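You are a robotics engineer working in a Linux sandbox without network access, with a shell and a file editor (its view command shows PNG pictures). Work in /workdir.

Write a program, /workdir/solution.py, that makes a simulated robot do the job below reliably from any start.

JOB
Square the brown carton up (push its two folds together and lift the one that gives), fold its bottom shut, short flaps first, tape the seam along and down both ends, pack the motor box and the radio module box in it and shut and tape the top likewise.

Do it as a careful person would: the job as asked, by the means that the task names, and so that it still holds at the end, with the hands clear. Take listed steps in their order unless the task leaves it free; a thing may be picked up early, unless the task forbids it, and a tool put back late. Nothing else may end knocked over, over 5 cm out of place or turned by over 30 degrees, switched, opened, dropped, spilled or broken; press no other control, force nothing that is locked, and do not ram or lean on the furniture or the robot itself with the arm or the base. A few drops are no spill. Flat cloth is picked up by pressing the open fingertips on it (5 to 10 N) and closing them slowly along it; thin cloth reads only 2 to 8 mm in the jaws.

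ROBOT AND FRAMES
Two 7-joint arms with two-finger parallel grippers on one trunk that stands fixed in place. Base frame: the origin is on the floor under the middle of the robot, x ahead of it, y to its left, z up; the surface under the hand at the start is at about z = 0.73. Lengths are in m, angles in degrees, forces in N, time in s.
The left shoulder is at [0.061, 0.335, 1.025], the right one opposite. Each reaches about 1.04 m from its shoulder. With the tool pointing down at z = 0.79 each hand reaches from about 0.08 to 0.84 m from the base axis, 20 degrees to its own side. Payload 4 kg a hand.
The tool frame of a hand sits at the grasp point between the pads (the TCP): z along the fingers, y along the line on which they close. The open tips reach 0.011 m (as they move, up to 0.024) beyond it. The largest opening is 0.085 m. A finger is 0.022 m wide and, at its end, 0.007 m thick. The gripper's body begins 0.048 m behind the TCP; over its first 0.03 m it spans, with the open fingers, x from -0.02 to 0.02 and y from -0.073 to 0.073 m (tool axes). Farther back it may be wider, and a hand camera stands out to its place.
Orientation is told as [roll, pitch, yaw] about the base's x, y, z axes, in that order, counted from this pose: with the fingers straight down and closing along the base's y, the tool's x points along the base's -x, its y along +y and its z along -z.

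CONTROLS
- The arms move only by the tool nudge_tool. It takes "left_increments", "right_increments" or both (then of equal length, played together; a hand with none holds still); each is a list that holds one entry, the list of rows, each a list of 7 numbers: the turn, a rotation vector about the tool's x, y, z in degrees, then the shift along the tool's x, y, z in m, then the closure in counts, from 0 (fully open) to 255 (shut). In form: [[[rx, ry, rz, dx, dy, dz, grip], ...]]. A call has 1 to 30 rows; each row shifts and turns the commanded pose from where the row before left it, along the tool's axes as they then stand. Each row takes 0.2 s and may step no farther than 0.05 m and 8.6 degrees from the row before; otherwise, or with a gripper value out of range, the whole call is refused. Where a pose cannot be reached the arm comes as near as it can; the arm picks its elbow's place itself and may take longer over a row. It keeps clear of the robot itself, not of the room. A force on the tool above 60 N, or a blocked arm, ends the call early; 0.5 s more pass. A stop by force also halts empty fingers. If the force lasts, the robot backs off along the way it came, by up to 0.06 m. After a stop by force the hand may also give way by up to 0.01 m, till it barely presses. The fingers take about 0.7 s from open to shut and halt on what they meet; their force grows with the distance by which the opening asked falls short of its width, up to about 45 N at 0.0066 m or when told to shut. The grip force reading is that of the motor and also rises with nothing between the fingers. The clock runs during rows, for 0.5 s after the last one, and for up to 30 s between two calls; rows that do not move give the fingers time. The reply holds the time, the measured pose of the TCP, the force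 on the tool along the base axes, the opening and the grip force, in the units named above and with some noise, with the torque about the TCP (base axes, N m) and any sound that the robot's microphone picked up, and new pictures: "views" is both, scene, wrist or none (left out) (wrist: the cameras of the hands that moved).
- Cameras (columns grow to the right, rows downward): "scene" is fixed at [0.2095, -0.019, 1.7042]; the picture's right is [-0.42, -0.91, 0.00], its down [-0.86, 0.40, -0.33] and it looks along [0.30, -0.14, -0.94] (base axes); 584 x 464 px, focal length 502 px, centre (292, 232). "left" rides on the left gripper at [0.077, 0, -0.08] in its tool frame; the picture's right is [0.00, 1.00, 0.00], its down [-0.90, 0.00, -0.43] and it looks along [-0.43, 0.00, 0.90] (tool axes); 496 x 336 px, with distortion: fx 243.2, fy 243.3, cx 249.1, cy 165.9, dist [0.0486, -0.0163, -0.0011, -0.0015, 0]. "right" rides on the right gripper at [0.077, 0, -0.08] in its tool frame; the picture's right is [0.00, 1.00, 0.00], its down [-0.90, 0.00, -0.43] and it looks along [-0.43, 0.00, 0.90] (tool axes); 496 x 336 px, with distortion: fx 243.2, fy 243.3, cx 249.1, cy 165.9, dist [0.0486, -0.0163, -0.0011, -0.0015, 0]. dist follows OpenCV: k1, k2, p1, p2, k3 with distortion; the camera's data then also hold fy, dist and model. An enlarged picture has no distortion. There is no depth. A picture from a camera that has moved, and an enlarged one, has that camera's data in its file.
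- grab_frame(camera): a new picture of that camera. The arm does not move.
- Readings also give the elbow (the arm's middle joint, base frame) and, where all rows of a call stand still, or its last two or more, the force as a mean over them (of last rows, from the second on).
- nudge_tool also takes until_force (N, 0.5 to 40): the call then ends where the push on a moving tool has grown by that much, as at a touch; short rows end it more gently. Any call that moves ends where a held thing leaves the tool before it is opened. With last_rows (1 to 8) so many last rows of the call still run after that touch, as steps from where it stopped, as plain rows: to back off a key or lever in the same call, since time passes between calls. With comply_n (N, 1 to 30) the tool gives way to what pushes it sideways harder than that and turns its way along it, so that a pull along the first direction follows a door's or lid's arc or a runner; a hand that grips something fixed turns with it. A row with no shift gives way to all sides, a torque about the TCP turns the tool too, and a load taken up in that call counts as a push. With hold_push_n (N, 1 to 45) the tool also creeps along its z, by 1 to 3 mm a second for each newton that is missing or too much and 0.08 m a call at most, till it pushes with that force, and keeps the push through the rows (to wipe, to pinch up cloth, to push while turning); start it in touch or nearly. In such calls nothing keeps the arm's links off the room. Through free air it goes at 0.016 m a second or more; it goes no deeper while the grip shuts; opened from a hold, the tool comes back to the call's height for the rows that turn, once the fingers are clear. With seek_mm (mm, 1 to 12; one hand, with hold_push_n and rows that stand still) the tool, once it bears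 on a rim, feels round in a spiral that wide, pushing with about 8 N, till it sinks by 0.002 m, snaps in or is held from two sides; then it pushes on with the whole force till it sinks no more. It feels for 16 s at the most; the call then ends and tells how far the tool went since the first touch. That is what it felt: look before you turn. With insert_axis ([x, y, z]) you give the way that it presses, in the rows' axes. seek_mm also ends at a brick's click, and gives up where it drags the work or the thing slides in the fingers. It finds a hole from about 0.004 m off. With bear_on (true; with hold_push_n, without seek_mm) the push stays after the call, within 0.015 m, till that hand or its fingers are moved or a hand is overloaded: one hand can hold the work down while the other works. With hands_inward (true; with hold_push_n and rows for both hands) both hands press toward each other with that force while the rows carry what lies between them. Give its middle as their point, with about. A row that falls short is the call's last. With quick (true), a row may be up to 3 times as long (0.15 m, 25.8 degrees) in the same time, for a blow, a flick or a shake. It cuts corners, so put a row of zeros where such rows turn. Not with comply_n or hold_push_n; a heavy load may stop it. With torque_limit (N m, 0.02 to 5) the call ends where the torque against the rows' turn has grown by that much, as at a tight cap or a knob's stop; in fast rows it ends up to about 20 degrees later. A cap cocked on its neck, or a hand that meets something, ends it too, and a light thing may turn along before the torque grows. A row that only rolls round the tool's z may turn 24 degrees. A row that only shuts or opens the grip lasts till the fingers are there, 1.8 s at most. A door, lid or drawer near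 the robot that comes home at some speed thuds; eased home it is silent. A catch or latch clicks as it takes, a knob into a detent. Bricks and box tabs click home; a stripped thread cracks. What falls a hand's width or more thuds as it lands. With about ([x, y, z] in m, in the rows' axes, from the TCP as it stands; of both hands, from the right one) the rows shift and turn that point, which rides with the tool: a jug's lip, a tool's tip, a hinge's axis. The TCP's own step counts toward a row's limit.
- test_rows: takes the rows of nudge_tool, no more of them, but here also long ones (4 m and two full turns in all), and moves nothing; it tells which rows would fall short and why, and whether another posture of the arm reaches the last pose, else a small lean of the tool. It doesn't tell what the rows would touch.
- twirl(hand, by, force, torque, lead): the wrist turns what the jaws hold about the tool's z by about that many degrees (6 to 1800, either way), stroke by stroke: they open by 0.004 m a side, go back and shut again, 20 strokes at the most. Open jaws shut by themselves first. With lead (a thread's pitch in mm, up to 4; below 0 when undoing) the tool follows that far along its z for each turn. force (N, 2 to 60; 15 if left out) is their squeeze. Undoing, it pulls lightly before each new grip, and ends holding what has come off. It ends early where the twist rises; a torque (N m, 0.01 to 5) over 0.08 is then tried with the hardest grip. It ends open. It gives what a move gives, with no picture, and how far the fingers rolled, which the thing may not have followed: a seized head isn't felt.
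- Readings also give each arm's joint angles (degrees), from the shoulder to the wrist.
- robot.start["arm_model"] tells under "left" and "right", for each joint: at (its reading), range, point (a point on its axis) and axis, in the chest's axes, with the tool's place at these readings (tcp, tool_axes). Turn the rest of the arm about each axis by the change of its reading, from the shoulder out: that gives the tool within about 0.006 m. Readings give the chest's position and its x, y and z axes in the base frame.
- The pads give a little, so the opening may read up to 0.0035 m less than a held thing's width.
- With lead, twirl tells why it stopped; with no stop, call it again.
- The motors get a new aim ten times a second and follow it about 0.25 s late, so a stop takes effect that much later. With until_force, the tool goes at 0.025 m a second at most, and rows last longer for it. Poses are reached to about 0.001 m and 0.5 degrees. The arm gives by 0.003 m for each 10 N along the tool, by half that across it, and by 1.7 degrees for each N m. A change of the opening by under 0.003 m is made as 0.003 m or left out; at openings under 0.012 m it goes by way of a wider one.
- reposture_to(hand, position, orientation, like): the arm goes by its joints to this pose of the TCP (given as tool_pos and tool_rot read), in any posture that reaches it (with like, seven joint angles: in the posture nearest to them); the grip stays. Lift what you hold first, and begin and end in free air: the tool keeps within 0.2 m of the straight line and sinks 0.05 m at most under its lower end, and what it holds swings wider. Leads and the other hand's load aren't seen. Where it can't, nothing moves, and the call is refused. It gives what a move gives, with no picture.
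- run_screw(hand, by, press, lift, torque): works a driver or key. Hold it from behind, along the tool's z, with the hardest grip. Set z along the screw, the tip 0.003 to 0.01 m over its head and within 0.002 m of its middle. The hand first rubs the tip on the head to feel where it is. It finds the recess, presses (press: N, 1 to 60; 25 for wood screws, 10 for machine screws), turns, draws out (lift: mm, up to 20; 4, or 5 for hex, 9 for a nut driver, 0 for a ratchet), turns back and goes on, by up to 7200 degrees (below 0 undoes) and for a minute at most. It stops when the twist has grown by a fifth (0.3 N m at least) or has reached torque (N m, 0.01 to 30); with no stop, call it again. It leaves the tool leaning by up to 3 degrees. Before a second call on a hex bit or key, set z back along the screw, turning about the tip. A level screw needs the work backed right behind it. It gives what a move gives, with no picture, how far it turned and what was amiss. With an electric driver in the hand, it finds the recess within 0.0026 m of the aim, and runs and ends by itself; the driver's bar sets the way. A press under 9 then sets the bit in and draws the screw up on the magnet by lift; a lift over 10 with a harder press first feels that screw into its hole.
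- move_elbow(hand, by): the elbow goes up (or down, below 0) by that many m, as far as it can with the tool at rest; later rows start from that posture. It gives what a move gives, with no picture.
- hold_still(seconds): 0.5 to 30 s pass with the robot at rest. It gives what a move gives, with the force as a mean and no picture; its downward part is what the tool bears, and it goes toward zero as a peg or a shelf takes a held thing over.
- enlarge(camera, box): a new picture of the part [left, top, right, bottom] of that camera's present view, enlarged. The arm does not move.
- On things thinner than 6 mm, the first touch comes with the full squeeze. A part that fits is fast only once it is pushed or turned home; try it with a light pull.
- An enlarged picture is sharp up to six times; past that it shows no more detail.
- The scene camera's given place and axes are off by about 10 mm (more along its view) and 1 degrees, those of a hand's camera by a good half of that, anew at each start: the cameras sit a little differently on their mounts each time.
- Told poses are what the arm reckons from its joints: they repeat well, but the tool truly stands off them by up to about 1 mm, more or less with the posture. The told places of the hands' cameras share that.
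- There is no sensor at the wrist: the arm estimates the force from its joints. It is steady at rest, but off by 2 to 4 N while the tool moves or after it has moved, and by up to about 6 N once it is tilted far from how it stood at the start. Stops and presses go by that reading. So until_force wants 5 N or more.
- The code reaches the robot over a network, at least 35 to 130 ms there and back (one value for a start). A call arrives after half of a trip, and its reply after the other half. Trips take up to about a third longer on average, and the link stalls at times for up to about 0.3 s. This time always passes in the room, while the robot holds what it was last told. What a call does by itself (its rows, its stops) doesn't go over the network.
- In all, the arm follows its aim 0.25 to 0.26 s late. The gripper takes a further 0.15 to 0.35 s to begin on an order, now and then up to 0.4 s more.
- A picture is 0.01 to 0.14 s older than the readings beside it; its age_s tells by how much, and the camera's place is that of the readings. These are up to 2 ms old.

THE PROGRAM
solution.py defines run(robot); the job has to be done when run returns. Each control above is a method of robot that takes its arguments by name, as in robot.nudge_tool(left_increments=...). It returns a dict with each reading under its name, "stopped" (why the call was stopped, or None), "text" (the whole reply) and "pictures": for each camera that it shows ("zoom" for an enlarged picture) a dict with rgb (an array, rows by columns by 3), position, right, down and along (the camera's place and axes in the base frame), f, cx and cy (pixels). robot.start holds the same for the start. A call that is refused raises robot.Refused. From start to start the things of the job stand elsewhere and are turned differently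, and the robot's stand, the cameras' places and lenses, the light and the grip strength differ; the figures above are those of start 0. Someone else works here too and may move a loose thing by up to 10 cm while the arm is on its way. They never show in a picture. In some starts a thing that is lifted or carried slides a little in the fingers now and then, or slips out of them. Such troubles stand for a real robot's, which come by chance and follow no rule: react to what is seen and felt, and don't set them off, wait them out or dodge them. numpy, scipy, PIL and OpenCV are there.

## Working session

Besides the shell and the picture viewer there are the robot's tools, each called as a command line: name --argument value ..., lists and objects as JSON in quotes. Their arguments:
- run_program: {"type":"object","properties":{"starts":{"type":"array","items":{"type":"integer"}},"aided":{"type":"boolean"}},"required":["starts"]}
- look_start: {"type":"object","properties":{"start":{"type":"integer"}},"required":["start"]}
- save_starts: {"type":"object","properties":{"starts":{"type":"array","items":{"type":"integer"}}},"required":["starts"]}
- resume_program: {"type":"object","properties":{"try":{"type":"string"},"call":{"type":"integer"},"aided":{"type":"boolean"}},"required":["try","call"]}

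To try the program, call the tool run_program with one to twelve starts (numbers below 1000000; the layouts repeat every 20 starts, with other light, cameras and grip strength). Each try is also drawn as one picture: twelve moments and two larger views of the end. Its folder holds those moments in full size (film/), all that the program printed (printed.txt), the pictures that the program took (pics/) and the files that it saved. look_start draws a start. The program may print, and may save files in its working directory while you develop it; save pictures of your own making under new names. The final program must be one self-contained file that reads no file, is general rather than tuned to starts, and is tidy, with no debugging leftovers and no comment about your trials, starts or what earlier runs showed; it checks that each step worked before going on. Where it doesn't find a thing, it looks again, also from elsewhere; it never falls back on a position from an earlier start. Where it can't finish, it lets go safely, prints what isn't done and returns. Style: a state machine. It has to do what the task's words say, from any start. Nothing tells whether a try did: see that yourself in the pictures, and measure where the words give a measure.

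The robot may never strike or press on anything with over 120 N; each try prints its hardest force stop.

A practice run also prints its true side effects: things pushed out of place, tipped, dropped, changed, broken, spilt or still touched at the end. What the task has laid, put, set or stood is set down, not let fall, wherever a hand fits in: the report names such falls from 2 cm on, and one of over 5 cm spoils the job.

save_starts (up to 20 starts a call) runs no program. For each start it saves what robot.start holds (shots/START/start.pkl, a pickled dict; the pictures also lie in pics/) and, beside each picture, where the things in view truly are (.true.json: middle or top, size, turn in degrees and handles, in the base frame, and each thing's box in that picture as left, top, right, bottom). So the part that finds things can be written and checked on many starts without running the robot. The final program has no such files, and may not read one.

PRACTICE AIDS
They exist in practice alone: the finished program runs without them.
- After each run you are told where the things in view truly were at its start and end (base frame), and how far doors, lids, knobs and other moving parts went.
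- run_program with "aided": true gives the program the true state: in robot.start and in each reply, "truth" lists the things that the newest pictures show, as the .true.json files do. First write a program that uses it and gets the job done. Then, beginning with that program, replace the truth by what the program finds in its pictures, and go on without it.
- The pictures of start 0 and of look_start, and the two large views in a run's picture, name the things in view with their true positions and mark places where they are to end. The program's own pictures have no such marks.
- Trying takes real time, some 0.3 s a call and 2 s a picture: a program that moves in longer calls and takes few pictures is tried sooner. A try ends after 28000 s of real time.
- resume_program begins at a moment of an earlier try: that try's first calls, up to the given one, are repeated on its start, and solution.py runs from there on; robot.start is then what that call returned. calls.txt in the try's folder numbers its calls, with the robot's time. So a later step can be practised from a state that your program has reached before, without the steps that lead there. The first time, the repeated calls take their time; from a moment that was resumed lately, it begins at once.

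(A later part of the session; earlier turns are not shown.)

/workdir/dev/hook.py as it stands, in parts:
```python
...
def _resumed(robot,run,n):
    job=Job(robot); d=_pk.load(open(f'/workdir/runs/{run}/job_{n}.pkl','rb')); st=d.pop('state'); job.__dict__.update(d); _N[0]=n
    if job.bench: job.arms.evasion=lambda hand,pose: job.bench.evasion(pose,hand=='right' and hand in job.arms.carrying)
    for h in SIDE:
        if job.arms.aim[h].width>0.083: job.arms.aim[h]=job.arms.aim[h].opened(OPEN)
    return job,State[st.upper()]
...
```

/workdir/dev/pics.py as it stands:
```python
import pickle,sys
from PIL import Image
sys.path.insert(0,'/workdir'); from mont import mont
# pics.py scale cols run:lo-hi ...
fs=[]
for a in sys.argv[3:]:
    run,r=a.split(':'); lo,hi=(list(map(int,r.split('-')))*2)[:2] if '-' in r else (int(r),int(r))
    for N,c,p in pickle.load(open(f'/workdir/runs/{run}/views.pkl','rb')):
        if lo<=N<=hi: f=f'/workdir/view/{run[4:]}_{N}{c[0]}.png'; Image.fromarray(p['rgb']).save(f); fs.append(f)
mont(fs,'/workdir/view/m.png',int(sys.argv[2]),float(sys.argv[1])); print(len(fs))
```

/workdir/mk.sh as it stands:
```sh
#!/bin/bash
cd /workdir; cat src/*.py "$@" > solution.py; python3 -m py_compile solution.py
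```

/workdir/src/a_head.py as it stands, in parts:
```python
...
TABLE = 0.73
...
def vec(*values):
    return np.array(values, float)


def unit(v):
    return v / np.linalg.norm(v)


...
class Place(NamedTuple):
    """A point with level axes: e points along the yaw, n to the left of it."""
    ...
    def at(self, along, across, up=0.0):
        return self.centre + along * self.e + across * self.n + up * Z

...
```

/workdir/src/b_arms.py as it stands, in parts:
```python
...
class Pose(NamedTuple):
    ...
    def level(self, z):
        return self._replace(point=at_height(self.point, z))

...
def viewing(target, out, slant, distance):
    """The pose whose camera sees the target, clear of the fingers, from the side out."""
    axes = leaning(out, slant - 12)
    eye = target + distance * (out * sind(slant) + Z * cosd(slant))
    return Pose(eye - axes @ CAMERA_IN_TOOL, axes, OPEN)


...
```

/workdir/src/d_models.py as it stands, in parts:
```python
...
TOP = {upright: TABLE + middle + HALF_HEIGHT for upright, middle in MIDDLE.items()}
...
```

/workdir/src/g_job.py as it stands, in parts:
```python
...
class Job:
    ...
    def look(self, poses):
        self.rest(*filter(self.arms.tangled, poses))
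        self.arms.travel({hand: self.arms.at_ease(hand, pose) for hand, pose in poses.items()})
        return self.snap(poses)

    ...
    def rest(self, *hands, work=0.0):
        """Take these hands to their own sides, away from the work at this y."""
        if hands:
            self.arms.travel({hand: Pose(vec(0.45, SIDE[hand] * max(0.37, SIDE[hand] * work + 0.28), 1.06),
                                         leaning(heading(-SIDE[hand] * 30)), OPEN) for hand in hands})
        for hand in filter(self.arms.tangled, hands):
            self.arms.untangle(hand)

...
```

View /workdir/view/m.png

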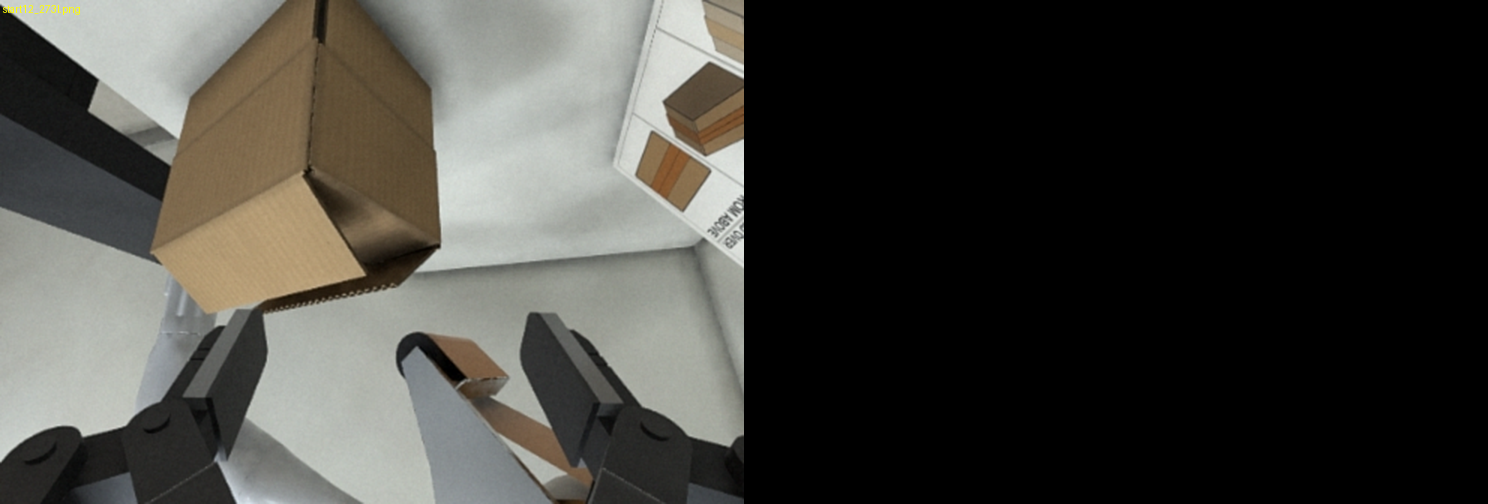

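```bash
cd /workdir; tail -1 runs/063_start12/calls.txt; cat > dev/x.py <<'E'

def experiment(robot):
    job,st=_resumed(robot,'059_start12',211); arms=job.arms
    _N[0]=301; job.carton=Place(vec(0.47,-0.031,TABLE),20); top=job.carton.level(TOP[False])
    job.rest('right')
    for out,slant in ((unit(-top.e+0.8*top.n),55),(unit(-0.25*top.e+top.n),60)):
        job.look({'left':viewing(top.at(-0.104,0,-0.03),out,slant,0.24)})
        p=robot.enlarge(camera='left',box=[148,20,348,170])['pictures']['zoom']; _LOG.append((_N[0],'zoom',p))
E
./mk.sh dev/hook.py dev/x.py
```

```text
301 532.0 s grab_frame
```

resume_program --try "063_start12" --call 301

```text
start 12: the program ran to its end; ended at 557 s after 14 calls; force stops 0; side effects: none; picture: runs/069_start12/film.png
truly, at the start (base frame, m): brown carton middle [0.489, -0.116, 0.732], turned 15.0 degrees; motor box middle [0.571, 0.103, 0.75], turned -5.0 degrees; brown carton inside top [0.5, -0.157, 0.803], turned 15.0 degrees; radio module box middle [0.498, 0.212, 0.746], turned 140.0 degrees; brown carton left bottom flap middle [0.48, -0.201, 0.738], turned to 0.0 degrees (shut 90.0, open 0.0); brown carton left wall middle [0.46, -0.124, 0.738], turned to 2.0 degrees (shut 90.0, open 0.0); folded orange t-shirt middle [0.49, 0.418, 0.761], turned -89.0 degrees; brown carton front bottom flap middle [0.511, -0.197, 0.732], turned to 0.0 degrees (shut 90.0, open 0.0); brown carton left top flap middle [0.44, -0.046, 0.738], turned to 0.0 degrees (shut 90.0, open 0.0); brown carton back top flap middle [0.603, 0.001, 0.741], turned to 0.0 degrees (shut 90.0, open 0.0); folded orange t-shirt middle [0.493, 0.422, 0.74], turned -91.0 degrees; brown carton front top flap middle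 [0.468, -0.035, 0.732], turned to 0.0 degrees (shut 90.0, open 0.0); brown carton right top flap middle [0.633, 0.004, 0.734], turned to -0.0 degrees (shut 90.0, open 0.0); red tape gun middle [0.529, -0.369, 0.759], turned 16.0 degrees; brown carton back bottom flap middle [0.646, -0.162, 0.741], turned to 0.0 degrees (shut 90.0, open 0.0); brown carton back wall middle [0.625, -0.081, 0.741], turned to 178.0 degrees (shut 90.0, open 0.0)
truly, at the end (base frame, m): brown carton middle [0.447, 0.037, 0.849], turned -160.0 degrees; brown carton inside top [0.472, -0.03, 0.891], turned -160.0 degrees; radio module box middle [0.665, 0.333, 0.746], turned -90.0 degrees; brown carton right bottom flap middle [0.409, -0.053, 0.893], turned to 89.8 degrees (shut 90.0, open 0.0); brown carton back bottom flap middle [0.483, -0.065, 0.897], turned to 90.1 degrees (shut 90.0, open 0.0); brown carton front bottom flap middle [0.459, 0.003, 0.897], turned to 90.1 degrees (shut 90.0, open 0.0); brown carton right wall middle [0.376, -0.066, 0.849], turned to 89.6 degrees (shut 90.0, open 0.0); brown carton back wall middle [0.496, -0.098, 0.849], turned to 90.4 degrees (shut 90.0, open 0.0); brown carton left bottom flap middle [0.533, -0.008, 0.893], turned to 89.8 degrees (shut 90.0, open 0.0); brown carton right top flap middle [0.376, -0.065, 0.769], turned to 0.2 degrees (shut 90.0, open 0.0); brown carton left wall middle [0.567, 0.004, 0.849], turned to 89.6 degrees (shut 90.0, open 0.0); brown carton back top flap middle [0.495, -0.097, 0.765], turned to 1.2 degrees (shut 90.0, open 0.0); brown carton front top flap middle [0.447, 0.037, 0.765], turned to 0.6 degrees (shut 90.0, open 0.0); brown carton left top flap middle [0.567, 0.004, 0.769], turned to 0.0 degrees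 (shut 90.0, open 0.0); red tape gun middle [0.542, -0.365, 0.759], turned 16.0 degrees
truly, parts that move: brown carton left bottom flap turns from 90 (shut) to 0 (open) degrees: 0 at the start, 0 to 90 on the way, 89.8 at the end; brown carton left wall turns from 90 (shut) to 0 (open) degrees: 2 at the start, 2 to 89.7 on the way, 89.6 at the end; brown carton front bottom flap turns from 90 (shut) to 0 (open) degrees: 0 at the start, 0 to 90.3 on the way, 90.1 at the end; brown carton left top flap turns from 90 (shut) to 0 (open) degrees: 0 at the start, 0 to 0 on the way, 0 at the end; brown carton back top flap turns from 90 (shut) to 0 (open) degrees: 0 at the start, 0 to 1.2 on the way, 1.2 at the end; brown carton front top flap turns from 90 (shut) to 0 (open) degrees: 0 at the start, -0.7 to 1.4 on the way, 0.6 at the end; brown carton right top flap turns from 90 (shut) to 0 (open) degrees: -0 at the start, -0 to 0.2 on the way, 0.2 at the end; brown carton back bottom flap turns from 90 (shut) to 0 (open) degrees: 0 at the start, 0 to 90.3 on the way, 90.1 at the end
```

```bash
cd /workdir; cat runs/069_start12/log.txt | cut -c1-200; python3 dev/pics.py 1 4 069_start12:262-390
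```

```text
4
```

View /workdir/view/m.png

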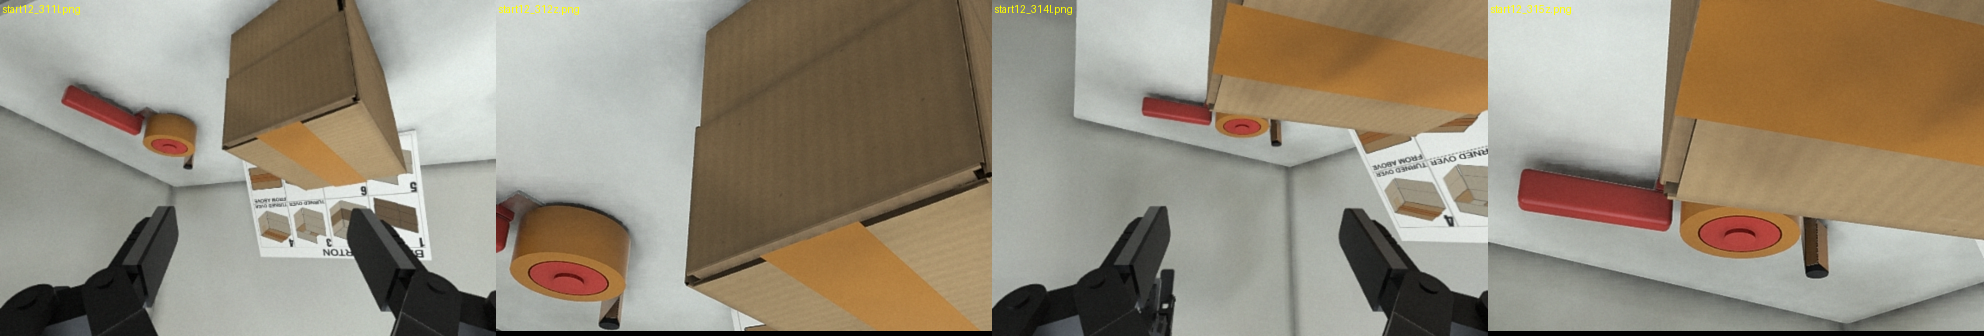

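```bash
cd /workdir; wc -l src/*.py dev/*.py; cat src/a_head.py src/b_arms.py
```

```text
   108 src/a_head.py
   256 src/b_arms.py
   203 src/c_vision.py
   211 src/d_models.py
   116 src/e_poses.py
   161 src/f_bench.py
   522 src/g_job.py
    83 dev/c2.py
    61 dev/c3.py
    43 dev/cart.py
     3 dev/col.py
    32 dev/collect.py
   149 dev/dry.py
    13 dev/e1.py
    11 dev/e10.py
    21 dev/e11.py
    16 dev/e12.py
    16 dev/e13.py
    10 dev/e14.py
     7 dev/e15.py
     6 dev/e16.py
    14 dev/e17.py
    28 dev/e2.py
    12 dev/e3.py
    20 dev/e4.py
    30 dev/e5.py
    22 dev/e6.py
    22 dev/e7.py
    15 dev/e8.py
    17 dev/e9.py
     4 dev/ed.py
    20 dev/gun.py
   129 dev/hook.py
    42 dev/ik.py
    34 dev/layouts.py
   185 dev/lib.py
    25 dev/load.py
    10 dev/off.py
    10 dev/pics.py
    12 dev/sites.py
     9 dev/st.py
    11 dev/t1.py
    21 dev/t2.py
    15 dev/t3.py
    21 dev/t4.py
    26 dev/t5.py
    17 dev/t6.py
     9 dev/t7.py
    25 dev/t8.py
    19 dev/t9.py
    17 dev/t_seat.py
     4 dev/tail.py
     8 dev/x.py
    19 dev/x_far.py
  2920 total
"""Erect a carton, tape its bottom, pack two boxes in it and tape its top.

The job is a state machine (class Job). Each state looks at what it will handle, acts,
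checks the outcome and names the next state. Things are located by fitting simple solids to
their outlines in the pictures of the hand cameras. Lengths are in m, angles in degrees.
"""
import collections
import itertools
import math
import re
from enum import Enum, auto
from typing import Callable, NamedTuple

import cv2
import numpy as np
from scipy.optimize import least_squares
from scipy.spatial.transform import Rotation

X, Y, Z = np.eye(3)
SIDE = {"left": 1, "right": -1}
TABLE = 0.73


class Setback(Exception):
    """A step went wrong in a way that another try may mend."""


# ------------------------------------------------------------------------------- geometry

def vec(*values):
    return np.array(values, float)


def unit(v):
    return v / np.linalg.norm(v)


def sind(angle):
    return np.sin(np.radians(angle))


def cosd(angle):
    return np.cos(np.radians(angle))


def wrap(angle, period=360):
    return (angle + period / 2) % period - period / 2


def heading(angle):
    return vec(cosd(angle), sind(angle), 0)


def bearing(v):
    return math.degrees(math.atan2(v[1], v[0]))


def at_height(point, z):
    return vec(point[0], point[1], z)


def spin(axis, angle):
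    return Rotation.from_rotvec(unit(axis) * angle, degrees=True).as_matrix()


def frame(z, x):
    """Axes with this z, and with their x as near to the given one as can be."""
    z = unit(z)
    x = unit(x - z * (x @ z))
    return np.column_stack([x, np.cross(z, x), z])


def turn_between(start, end):
    """The rotation vector, in the axes of start, that turns them into end."""
    return Rotation.from_matrix(start.T @ end).as_rotvec(degrees=True)


def turned(axes, rotation_vector):
    return axes @ Rotation.from_rotvec(rotation_vector, degrees=True).as_matrix()


class Place(NamedTuple):
    """A point with level axes: e points along the yaw, n to the left of it."""
    centre: np.ndarray
    yaw: float

    @property
    def e(self):
        return heading(self.yaw)

    @property
    def n(self):
        return heading(self.yaw + 90)

    def at(self, along, across, up=0.0):
        return self.centre + along * self.e + across * self.n + up * Z

    def local(self, points):
        return (points - self.centre) @ spin(Z, self.yaw)

    def level(self, z):
        return Place(at_height(self.centre, z), self.yaw)

    def near(self, other, distance, angle):
        return (np.linalg.norm((self.centre - other.centre)[:2]) < distance
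                and abs(wrap(self.yaw - other.yaw)) < angle)


# ----------------------------------------------------------------------------------- arms

OPEN, SHUT = 0.0853, 0.0
UPPER_ARM, FOREARM, HAND = 0.4207, 0.3145, 0.3095
NEAREST_WRIST, FARTHEST_WRIST, LEAST_LEAN = 0.27, 0.715, 12
TOOL_AT_REST = np.diag([-1.0, 1.0, -1.0])
CAMERA_IN_TOOL = vec(0.077, 0, -0.08)
BACK_AND_UP = unit(Z - X)


class Pose(NamedTuple):
    """The grasp point of a hand, the tool's axes and the opening of the jaws."""
    point: np.ndarray
    axes: np.ndarray
    width: float

    @property
    def wrist(self):
        return self.point - HAND * self.axes[:, 2]

    def shifted(self, shift):
        return self._replace(point=self.point + shift)

    def level(self, z):
        return self._replace(point=at_height(self.point, z))

    def opened(self, width):
        return self._replace(width=width)


def fingertip(width):
    """How far the fingertips reach beyond the grasp point at this opening."""
    return math.sqrt(0.057 ** 2 - (width / 2 - 0.006) ** 2) - 0.0327


def leaning(out, lean=0.0):
    """Fingers down, with the camera on the side out and the wrist leaning that way."""
    return frame(-Z * cosd(lean) - out * sind(lean), out)


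def touching(point, normal, axes, width):
    """The pose whose fingertips just touch a surface at this point."""
    stand_off = 0.011 * abs(axes[:, 0] @ normal) + (width / 2 + 0.007) * abs(axes[:, 1] @ normal)
    return Pose(point + stand_off * normal - fingertip(width) * axes[:, 2], axes, width)


def viewing(target, out, slant, distance):
    """The pose whose camera sees the target, clear of the fingers, from the side out."""
    axes = leaning(out, slant - 12)
    eye = target + distance * (out * sind(slant) + Z * cosd(slant))
    return Pose(eye - axes @ CAMERA_IN_TOOL, axes, OPEN)


def elbow_for(wrist):
    """The highest place of the elbow for a place of the wrist, both counted from the shoulder."""
    reach = np.linalg.norm(wrist, axis=-1, keepdims=True)
    line = wrist / reach
    along = np.clip((UPPER_ARM ** 2 - FOREARM ** 2 + reach ** 2) / (2 * reach), 0, UPPER_ARM)
    return along * line + (Z - line[..., 2:] * line) * np.sqrt((UPPER_ARM ** 2 - along ** 2) / (1 - line[..., 2:] ** 2))


def both(poses_of):
    return {hand: poses_of(hand) for hand in SIDE}


class Arms:
    """Turns poses into rows, follows the robot's replies and plans moves through free air."""

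    def __init__(self, robot):
        self.robot = robot
        self.reading = robot.start
        self.shoulder = both(lambda hand: vec(*robot.start["chest position"])
                             + robot.start["arm_model"][hand]["point"][1])
        self.aim = both(self.measured)
        self.carrying = {}  # for each hand that holds a thing, the pose in which to put it back
        self.astray = set()  # the hands that a stop may have left with other aims than these
        self.heard = []
        self.evasion = lambda hand, pose: 0.0

    def measured(self, hand):
        turn = Rotation.from_euler("xyz", self.reading[hand + "_tool_rot"], degrees=True)
        return Pose(vec(*self.reading[hand + "_tool_pos"]), turn.as_matrix() @ TOOL_AT_REST,
                    self.reading[hand + "_grip_width"])

    def force(self, hand):
        return vec(*self.reading[hand + "_ft_force"])

    def lag(self, hand):
        """How far the hand stands off its aim."""
        return self.measured(hand).point - self.aim[hand].point

    def reach(self, hand, pose):
        return np.linalg.norm(pose.wrist - self.shoulder[hand])

    def within_reach(self, hand, pose):
        """The pose, moved until the arm neither stretches nor folds to its end."""
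        wrist = pose.wrist - self.shoulder[hand]
        return pose.shifted(unit(wrist) * np.clip(np.linalg.norm(wrist), NEAREST_WRIST, FARTHEST_WRIST) - wrist)

    def at_ease(self, hand, pose, share=1.0):
        """The pose, moved outward until the upper arm does not stand on end, or by a share of that."""
        wrist = pose.wrist - self.shoulder[hand]
        elbow_out, elbow_up = UPPER_ARM * sind(LEAST_LEAN), UPPER_ARM * cosd(LEAST_LEAN)
        least = elbow_out + math.sqrt(max(0, FOREARM ** 2 - (wrist[2] - elbow_up) ** 2))
        outward = at_height(wrist, 0) * max(0, least / np.linalg.norm(wrist[:2]) - 1)
        return self.within_reach(hand, pose.shifted(share * outward))

    def move(self, paths, step=0.04, turn=8.0, rest=0, touch=None):
        """Take each hand through its poses, in step; tell whether a touch ended the move."""
        rows = self._rows({hand: path if isinstance(path, list) else [path]
                           for hand, path in paths.items()}, step, turn)
        rows += rows[-1:] * rest
        limits = {"until_force": touch} if touch else {}
        for _ in range(len(rows) + 10):
            self._play(rows[:30], limits)
            stop, aims = self.reading["stopped"], dict(self.aim)
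            shortfall = re.search(r"short by ([\d.]+) m and ([\d.]+) degrees", self.reading["text"])
            if not stop and not shortfall:
                rows = rows[30:]
                if not rows:
                    return False
                continue
            self._aim_as_measured(*SIDE)
            self.astray = set(SIDE)
            if not stop:
                if float(shortfall[1]) > 0.004 or float(shortfall[2]) > 2:
                    raise Setback("an arm could not follow its path")
                rows = rows[29:] or rows[-1:]
                if len(rows) == 1:
                    return False
            elif "held thing left" in stop:
                if self.carrying.pop(re.search(r"(left|right) hand", stop)[1], None):
                    raise Setback("a thing slipped out of the fingers")
                rows = rows[int(re.search(r"row (\d+)", stop)[1]) - 1:]
            elif touch:
                return True
            else:
                raise Setback("an arm was stopped: " + stop)
            rows = self._rows(both(lambda hand: [row.get(hand, aims[hand]) for row in rows]),
                              1.01 * step, 1.01 * turn)
        raise Setback("a move was interrupted again and again")

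    def sweep(self, paths, step, turn):
        """A long move, made in parts between which the elbows are kept up."""
        rows = self._rows(paths, step, turn)
        for part in np.array_split(range(len(rows)), math.ceil(len(rows) / 7)):
            self.move(paths_of([rows[index] for index in part]), 1.01 * step, 1.01 * turn)
            self.raise_elbows(*paths)

    def grip(self, hand, width):
        self.move({hand: self.aim[hand].opened(width)}, rest=3)
        return self.measured(hand).width

    def travel(self, goals):
        """Go to each goal through free air, rolling the tool the way round that the wrist allows."""
        paths = {}
        for hand, goal in goals.items():
            path = self._way(hand, self.within_reach(hand, goal))
            needed = vec(*(self.evasion(hand, pose) for pose in path))
            ramps = needed - 0.025 * np.abs(np.arange(len(path)) - np.arange(len(path))[:, None])
            paths[hand] = [self.within_reach(hand, pose.shifted(way * BACK_AND_UP))
                           for pose, way in zip(path, ramps.max(axis=1))]
        self.sweep(paths, step=0.048, turn=8.4)
        for hand in self.astray.intersection(paths):
            self.move({hand: paths[hand][-1]}, rest=2)
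            self._aim_as_measured(hand)
            self.move({hand: paths[hand][-1]})
            self.astray.discard(hand)

    def raise_elbows(self, *hands):
        """Swing up each elbow that has drifted aside, about the line from its shoulder to its wrist."""
        for hand in hands:
            line = frame(self.aim[hand].wrist - self.shoulder[hand], Z)
            if abs(bearing((vec(*self.reading[hand + "_elbow"]) - self.shoulder[hand]) @ line)) > 15:
                self.reading = self.robot.move_elbow(hand=hand, by=0.3)

    def tangled(self, hand):
        """Whether the arm has wound itself far from the posture that the moves are planned for."""
        joints = vec(*self.reading[hand + "_joint angles"])
        return joints[1] < -10 or joints[5] < 0 or np.abs(joints[[0, 2]]).max() > 120

    def untangle(self, hand):
        pose = self.aim[hand]
        self.reading = self.robot.reposture_to(
            hand=hand, position=pose.point.tolist(),
            orientation=Rotation.from_matrix(pose.axes @ TOOL_AT_REST).as_euler("xyz", degrees=True).tolist(),
            like=(self.posture(hand, pose) * np.resize([SIDE[hand], 1], 7)).tolist())

    def rise(self, height, hands=SIDE):
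        """Lift the hands straight up, where they are lower than this."""
        self.move({hand: self.within_reach(hand, self.aim[hand].level(max(height, self.aim[hand].point[2])))
                   for hand in hands}, step=0.025)

    def _aim_as_measured(self, *hands):
        self.aim = self.aim | {hand: self.measured(hand).opened(self.aim[hand].width) for hand in hands}

    def _rows(self, paths, step, turn):
        rows, last = [], {hand: self.aim[hand] for hand in paths}
        for index in range(max(map(len, paths.values()))):
            goal = {hand: path[min(index, len(path) - 1)] for hand, path in paths.items()}
            shifts = {hand: goal[hand].point - last[hand].point for hand in paths}
            turns = {hand: turn_between(last[hand].axes, goal[hand].axes) for hand in paths}
            count = math.ceil(max(0.5, *(np.linalg.norm(shifts[hand]) / step for hand in paths),
                                  *(np.linalg.norm(turns[hand]) / turn for hand in paths)))
            for share in np.arange(1, count + 1) / count:
                rows.append({hand: Pose(last[hand].point + share * shifts[hand],
                                        turned(last[hand].axes, share * turns[hand]),
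                                        goal[hand].width) for hand in paths})
            last = goal
        return rows

    def _play(self, rows, limits):
        increments, aim = {hand: [] for hand in rows[0]}, dict(self.aim)
        for row in rows:
            for hand, pose in row.items():
                last = aim[hand]
                aim[hand] = pose = pose.opened(last.width) if hand in self.carrying else pose
                increments[hand].append(turn_between(last.axes, pose.axes).tolist()
                                        + ((pose.point - last.point) @ last.axes).tolist()
                                        + [int(np.clip(round(255 * (1 - pose.width / OPEN)), 0, 255))])
        self.reading = self.robot.nudge_tool(
            **{hand + "_increments": [steps] for hand, steps in increments.items()}, **limits)
        self.aim = aim
        for sounds in re.findall(r"^heard: (.*)", self.reading["text"], re.M):
            self.heard += sounds.split(", ")

    def posture(self, hand, pose):
        """The joint angles for a pose with the elbow up, counted as for the left arm."""
        wrist = self.within_reach(hand, pose).wrist - self.shoulder[hand]
        elbow = elbow_for(wrist)
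        upper, fore = frame(elbow, wrist), frame(wrist - elbow, -elbow)
        tool = pose.axes @ np.diag([-1.0, -1.0, 1.0])
        first, last = (Rotation.from_matrix(turn).as_euler("ZYZ", degrees=True)
                       for turn in (upper, fore.T @ tool))
        return vec(-first[0], first[1], first[2], np.linalg.norm(turn_between(upper, fore)), *last)

    def _way(self, hand, goal, count=24):
        start = self.aim[hand]
        axis = np.cross(start.axes[:, 2], goal.axes[:, 2]) + 1e-9 * X
        swing = math.degrees(math.acos(np.clip(start.axes[:, 2] @ goal.axes[:, 2], -1, 1)))
        roll = turn_between(spin(axis, swing) @ start.axes, goal.axes)[2]

        def poses(total_roll, number):
            return [self.at_ease(hand, Pose(
                start.point + share * (goal.point - start.point),
                spin(axis, share * swing) @ start.axes @ spin(Z, share * total_roll), goal.width),
                min(1, 5 * share, 5 - 5 * share)) for share in np.linspace(0, 1, number + 1)]

        rolls = np.unwrap([self.posture(hand, pose)[6] for pose in poses(roll, count)], period=360)
        now = SIDE[hand] * self.reading[hand + "_joint angles"][6]
        end = now + wrap(rolls[0] - now) / 2 + rolls[-1] - rolls[0]
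        roll -= 360 * round(end / 360)
        distance = np.linalg.norm(goal.point - start.point)
        return poses(roll, math.ceil(max(1, math.hypot(roll, swing) / 7.9, distance / 0.039)))[1:]
```

```bash
cd /workdir; cat src/e_poses.py src/f_bench.py
```

```text
# ---------------------------------------------------------------------------------- poses

def pressing_poses(flat, height):
    """Closed fingertips on the flat carton, far enough apart to steer it."""
    return both(lambda hand: touching(flat.at(-SIDE[hand] * 0.09, 0, 0.011 + height), Z,
                                      leaning(heading(SIDE[hand] * 70), 14), SHUT))


def squaring_poses(flat, angle, back=0.0):
    """The right hand bars one fold; the left one straddles the other, raised by this angle."""
    squeeze = np.interp(angle, [0, 1, 2, 4, 6, 8, 10, 20, 30, 50, 70], [2, 14, 22, 27, 27, 18, 14, 8, 5, 3, 2])
    squeeze = squeeze / 1000 - back

    lean, width, wall = 20, 0.04, 2 * HALF_LENGTH
    fold = flat.at(0.03 - wall * cosd(angle) - CARD * sind(angle), 0,
                   CARD + wall * sind(angle) - CARD * cosd(angle) * (angle > 0))
    height = (TABLE + wall * sind(angle) - width * sind(lean)
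              + np.interp(angle, [0, 10, 45, 80, 110], [0.0175, 0.015, 0.005, 0.003, 0.005]))
    under = max(0, fold[2] - height) * min(sind(lean) / cosd(lean), cosd(angle) / sind(max(angle, 1)))
    axes = frame(-Z * cosd(lean) + flat.e * sind(lean), flat.n)
    lifter = (at_height(fold + (under + squeeze) * flat.e, height) - fingertip(width) * axes[:, 2]
              + width / 2 * (flat.e * cosd(lean) + Z * sind(lean)))

    bar_lean, bar_width = np.interp(angle, [40, 85], [0, 24]), 0.0485
    rise = 0.002 + 0.022 * sind(bar_lean)
    along = 0.17 + CARD * angle / 90 - squeeze - (angle > 40) * (rise - CARD) * cosd(angle) / sind(max(angle, 30))
    bar_axes = leaning(flat.e, bar_lean)
    bar = flat.at(along, 0, rise) + 0.011 * bar_axes[:, 0] - fingertip(bar_width) * bar_axes[:, 2]
    return {"left": Pose(lifter, axes, width), "right": Pose(bar, bar_axes, bar_width)}


def pinching_poses(place, angle, gap):
    """Closed fingertips against both long walls, turned by this angle about the line between them."""
    camera_side = spin(place.n, angle) @ place.e

    def pose(hand):
        out = SIDE[hand] * place.n
        axes = spin(camera_side, SIDE[hand] * 20 * cosd(angle) + place.yaw * sind(angle)) @ frame(-out, camera_side)
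        return touching(place.centre + (HALF_WIDTH + CARD + gap) * out, out, axes, SHUT)
    return both(pose)


def on_flap(hinge, out, angle, radius):
    """A point on the outer face of a flap that is folded by this angle, and the normal there."""
    normal = out * cosd(angle) + Z * sind(angle)
    return hinge + radius * (Z * cosd(angle) - out * sind(angle)) + 0.002 * normal, normal


def end_for(top, hand):
    """The way to the hand's end of the carton: the near end for the hand that it stands in front of."""
    return np.sign(0.1 - top.centre[1]) * SIDE[hand] * top.e


def short_flap_pose(top, hand, angle):
    out = end_for(top, hand)
    axes = spin(end_for(top, "right"), np.interp(angle, [0, 70, 130], [22, 8, 4])) @ leaning(out, 6)
    radius = np.interp(angle, [60, 125], [0.05, 0.045])
    return touching(*on_flap(top.at(0, 0, -0.0055) + 0.102 * out, out, angle, radius), axes, SHUT)


def long_flap_pose(top, hand, angle):
    """The fingertips press on the flap's edge while its crease is stiff, so that the carton does not slide."""
    out = SIDE[hand] * top.n
    point, normal = on_flap(top.at(0, SIDE[hand] * 0.072, -0.0015), out, angle,
                            np.interp(angle, [25, 50, 80], [FLAP - 0.004, 0.048, 0.042]))
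    overlap = np.interp(angle, [0, 25, 45], [0.011, 0.0065, 0])
    return touching(point - overlap * normal, normal, leaning(out, 30), OPEN)


def keeping_pose(top, height):
    """One finger on each short flap."""
    return touching(top.at(0, 0.03, height), Z, leaning(top.n), OPEN)


def straddling_pose(top, height):
    """One finger on each long flap, at the near end of the seam."""
    return touching(top.at(-0.075, 0, height), Z, frame(-Z * cosd(10) + top.e * sind(10), top.e), 0.06)


def steadying_pose(top, height, across=0.053):
    """Both fingers on the left long flap, clear of the tape."""
    return touching(top.at(0.02, across, height), Z, leaning(top.n, 30), OPEN)


def hoisting_poses(grip):
    """The way up from a grip on the gun, on which its nose stays in place as long as it droops."""
    nose = vec(ROLLER[0] + ROLLER_RADIUS, 0, GUN_GRIP_HEIGHT)
    return [grip.shifted(grip.axes @ (nose - Seat(droop / 3000 * X, droop).moved(nose)))
            for droop in np.linspace(0, MOST_DROOP + 4, 12)]


def straightening_pose(holder, gap):
    """Closed fingertips at this gap from where the side plate of a straight gun would be."""
    normal = holder.axes[:, 2]
    return touching(holder.point + holder.axes @ SIDE_PLATE + gap * normal, normal, leaning(normal, 60), SHUT)


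def gun_pose(top, along, up, slope, across=0.0):
    """The gun's roller at this point, with its handle rising toward the robot by the slope."""
    axes = frame(top.n, top.e * cosd(slope) - Z * sind(slope))
    return Pose(top.at(along, across, up) - axes @ ROLLER, axes, SHUT)


def rolling_pose(top, along, up, facing, slope, force):
    """The aim that presses the roller on a point of the carton with this force, as the arm gives."""
    normal = top.e * cosd(facing) + Z * sind(facing)
    pose = gun_pose(top, along, up, slope).shifted(ROLLER_RADIUS * normal)
    swing = np.cross(top.n, pose.axes @ ROLLER)
    return pose.shifted(-force * (vec(0.0011, 0.0011, 0.0005) * normal + 0.05 * (swing @ normal) * swing))


def paths_of(poses):
    """From a list of poses for both hands to a list for each hand."""
    return {hand: [entry[hand] for entry in poses] for hand in poses[0]}


# ---------------------------------------------------------------------------------- bench

LEAFLET_HALF_WIDTH, LEAFLET_HEIGHT, LEAFLET_LEAN = 0.21, 0.265, 30
CLOTH_HEIGHT = 0.045
# The ys and yaws at which the gun can pass to the right of its arm's shoulder, and to the left.
SITES = ((np.arange(-0.16, 0.04, 0.01), (14, 17, 20)), (np.arange(0.16, 0.21, 0.01), (-2, 1, 4)))
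END_WALL = HALF_LENGTH + 0.004
TAPE_LEG = 0.048
FAR_SLOPE, NEAR_SLOPE = 92, 32
# Balls (x, y, z, radius) that cover a hand and the gun in it, in the tool's axes.
HAND_BALLS = np.array([(0, 0, 0, 0.03), (0, 0.05, -0.06, 0.025), (0, -0.05, -0.06, 0.025),
                       (0.077, 0, -0.08, 0.03), (0, 0, -0.13, 0.046), (0, 0, -HAND, 0.048)])
GUN_BALLS = np.array([(*ROLL, ROLL_RADIUS + 0.005), (*ROLLER, 0.03)])
DROOPING_NOSE = (*ROLLER @ spin(Y, MOST_DROOP), 0.04)


def balls_of(pose, balls=HAND_BALLS):
    return np.column_stack([pose.point + balls[:, :3] @ pose.axes.T, balls[:, 3]])


def landmarks(views):
    """Points in space that show in two of the views."""
    sift, points = cv2.SIFT_create(contrastThreshold=0.02), [np.zeros((0, 3))]
    marks = [sift.detectAndCompute((160 * view.light).clip(0, 255).astype(np.uint8), 1 - view.hidden)
             for view in views]
    for first, second in itertools.combinations(range(len(views)), 2):
        if min(len(marks[first][0]), len(marks[second][0])) < 10:
            continue
        matches = [best for best, other in cv2.BFMatcher().knnMatch(marks[first][1], marks[second][1], k=2)
                   if best.distance < 0.75 * other.distance]
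        if len(matches) < 4:
            continue
        eye, rays = views[first].rays(np.array([marks[first][0][m.queryIdx].pt for m in matches]))
        other_eye, others = views[second].rays(np.array([marks[second][0][m.trainIdx].pt for m in matches]))
        normals = np.cross(rays, others)
        parallax = np.linalg.norm(normals, axis=1) + 1e-9
        depth = np.sum(np.cross(other_eye - eye, others) * normals, axis=1) / parallax ** 2
        meeting = (np.abs(normals @ (other_eye - eye)) < 0.004 * parallax) & (parallax > 0.2) & (depth > 0.1)
        points.append((eye + rays * depth[:, None])[meeting])
    return np.vstack(points)


class Bench:
    """What stands in the way on the table, and the places that this leaves for the work."""

    def __init__(self, views, shoulders, carton, gun):
        self.shoulders = shoulders
        self.right_end = gun.centre[1] - 0.14
        self.edge = self._find_edge(views)
        self.leaflet, self.leaflet_half_width = self._find_leaflet(views)
        self.cloth = self._find_cloth(views, carton)
        self.flat_place = self._plan_flat_place()
        self._wrists, self._balls = self._work_envelope()
        self.site = max((Place(vec(x, y, TABLE), yaw) for x in np.arange(0.36, 0.55, 0.01)
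                         for ys, yaws in SITES for y in ys for yaw in yaws),
                        key=lambda site: min(self.margin(site), 0.04) - 0.0003 * abs(site.yaw - 17)
                        - 0.03 * np.linalg.norm(site.centre - self.flat_place.centre))

    @staticmethod
    def _find_edge(views):
        """The x at which the views most often turn bright: the table's front edge."""
        xs = np.arange(0.12, 0.42, 0.004)
        grid = np.array([[[(x + y * sind(skew), y, TABLE) for x in xs] for y in np.arange(-0.45, 0.45, 0.02)]
                         for skew in range(-2, 3)])
        votes = 0
        for view in views:
            pixels = view.project(grid)
            bare = view.sample(view.hidden | view.mask(("card",)), pixels, 1) == 0
            light = np.where(bare, view.sample(view.light, pixels), np.nan)
            votes += np.sum(light[..., 3:] > np.maximum(1.08 * light[..., :-3], 0.7), axis=1)
        return xs[votes.max(axis=0).argmax()] + 0.006

    @staticmethod
    def _find_cloth(views, carton):
        """The least and the greatest x and y of the clothes that lie to the left of the carton."""
        rims = [patch.rim for view in views for patch in view.patches(("orange",), TABLE + 0.03)
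                if patch.area > 0.006 and patch.middle[1] > carton.centre[1] + 0.2]
        return np.percentile(np.vstack(rims), [2, 98], axis=0) if rims else None

    @staticmethod
    def _find_leaflet(views):
        """The middle of the foot of the leaflet that leans back behind the work, and its half width."""
        points = landmarks(views)
        height = points[:, 2] - TABLE
        feet = (points - np.outer(height, X * sind(LEAFLET_LEAN) / cosd(LEAFLET_LEAN) + Z))[
            (height > 0.03) & (height < LEAFLET_HEIGHT) & (points[:, 0] > 0.45)]

        def on_line(place):
            return np.abs(place.local(feet)[:, 0]) < 0.01

        line = max((Place(vec(x, 0, TABLE), yaw) for x in np.arange(0.45, 0.95, 0.005)
                    for yaw in range(-20, 21, 2)), key=lambda place: on_line(place).sum())
        along, across, _ = line.local(feet[on_line(line)]).T
        if len(across) < 40:
            raise Setback("the leaflet was not found")
        right, left = np.percentile(across, [1, 99])
        unseen = max(0, 2 * LEAFLET_HALF_WIDTH - 0.03 - (left - right))
        return Place(line.at(np.median(along), (left + right) / 2), line.yaw), LEAFLET_HALF_WIDTH + unseen / 2

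    def clearance(self, balls):
        """The least distance of these balls from the leaflet and the cloth."""
        along, across, up = self.leaflet.local(balls[:, :3]).T
        distance = np.max([up * sind(LEAFLET_LEAN) - along * cosd(LEAFLET_LEAN), up - LEAFLET_HEIGHT,
                           np.abs(across) - self.leaflet_half_width], axis=0)
        if self.cloth is not None:
            beside = np.maximum(self.cloth[0] - balls[:, :2], balls[:, :2] - self.cloth[1]).max(axis=1)
            distance = np.minimum(distance, np.maximum(beside, up - CLOTH_HEIGHT))
        return np.min(distance - balls[:, 3])

    def evasion(self, pose, with_gun):
        """How far a hand in this pose has to give way, back and up, to pass clear of things."""
        balls = balls_of(pose, np.vstack([HAND_BALLS, GUN_BALLS, DROOPING_NOSE]) if with_gun else HAND_BALLS)
        return next(way for way in np.arange(0, 1, 0.005)
                    if self.clearance(balls + way * np.append(BACK_AND_UP, 0)) > 0.015)

    def drawn_back(self, place, points, gap):
        """The place, moved toward the robot until these points of it clear what stands behind."""
        for _ in range(40):
            balls = np.column_stack([placed([points], place)[0], np.zeros(len(points))])
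            if self.clearance(balls) > gap:
                break
            place = place._replace(centre=place.centre - 0.005 * X)
        return place

    def _plan_flat_place(self):
        y = 0.1 if self.cloth is None else min(0.1, self.cloth[0, 1] - 0.26)
        rim = np.array([(along, 0.12, 0) for along in np.linspace(-0.17, 0.17, 9)])
        return self.drawn_back(Place(vec(max(0.46, self.edge + 0.15), y, TABLE), -90), rim, 0.025)

    def _work_envelope(self):
        """Wrists and balls of the poses that limit where the standing carton can be worked on."""
        pinch = paths_of([pinching_poses(Place(0.82 * Z, 0), 0, 0.03), pinching_poses(Place(0.885 * Z, 0), 90, 0.03)])
        gun = [gun_pose(Place(height * Z, 0), *station) for height in TOP.values() for station in (
            (0.135, 0.08, FAR_SLOPE), (0.126, -TAPE_LEG, FAR_SLOPE), (-0.06, 0.012, 49),
            (-0.125, 0, NEAR_SLOPE), (-0.125, -TAPE_LEG, NEAR_SLOPE))]
        poses = {"left": pinch["left"][:1], "right": pinch["right"] + gun}
        corners = np.column_stack([block(TABLE * Z, END_WALL * X, HALF_WIDTH * Y, 0 * Z), np.full(8, 0.01)])
        balls = [balls_of(pose) for pose in pinch["left"] + poses["right"]] + [balls_of(pose, GUN_BALLS) for pose in gun]
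        return both(lambda hand: np.array([pose.wrist for pose in poses[hand]])), np.vstack(balls + [corners])

    def margin(self, site):
        """By how much the work on a carton at this place stays within reach and clear of things."""
        ground = site.level(0)
        wrists = both(lambda hand: placed([self._wrists[hand]], ground)[0] - self.shoulders[hand])
        reach = np.linalg.norm(np.vstack(list(wrists.values())), axis=1)
        rightmost = self.shoulders["right"][1] + np.minimum(wrists["right"], elbow_for(wrists["right"]))[:, 1].min()
        balls = np.column_stack([placed([self._balls[:, :3]], ground)[0], self._balls[:, 3]])
        near_corner = min(site.at(-END_WALL, side * HALF_WIDTH)[0] for side in (1, -1))
        return min(reach.min() - 0.245, 0.728 - reach.max(), self.clearance(balls),
                   near_corner - self.edge + 0.005, rightmost - 0.05 - self.right_end)

    def parking_spot(self, taken):
        """A free place for a box, to the left of the work and near the left shoulder."""
        def free(point):
            return (self.clearance(np.array([(*point, 0.07)])) > 0
                    and all(np.linalg.norm((point - other)[:2]) > 0.115 for other in taken))
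        spots = [vec(x, y, TABLE) for x in np.arange(max(0.38, self.edge + 0.1), 0.8, 0.01)
                 for y in self.flat_place.centre[1] + np.arange(0.3, 0.6, 0.01)]
        return Place(min(filter(free, spots), key=lambda point: np.linalg.norm(point - self.shoulders["left"])), 0)
```

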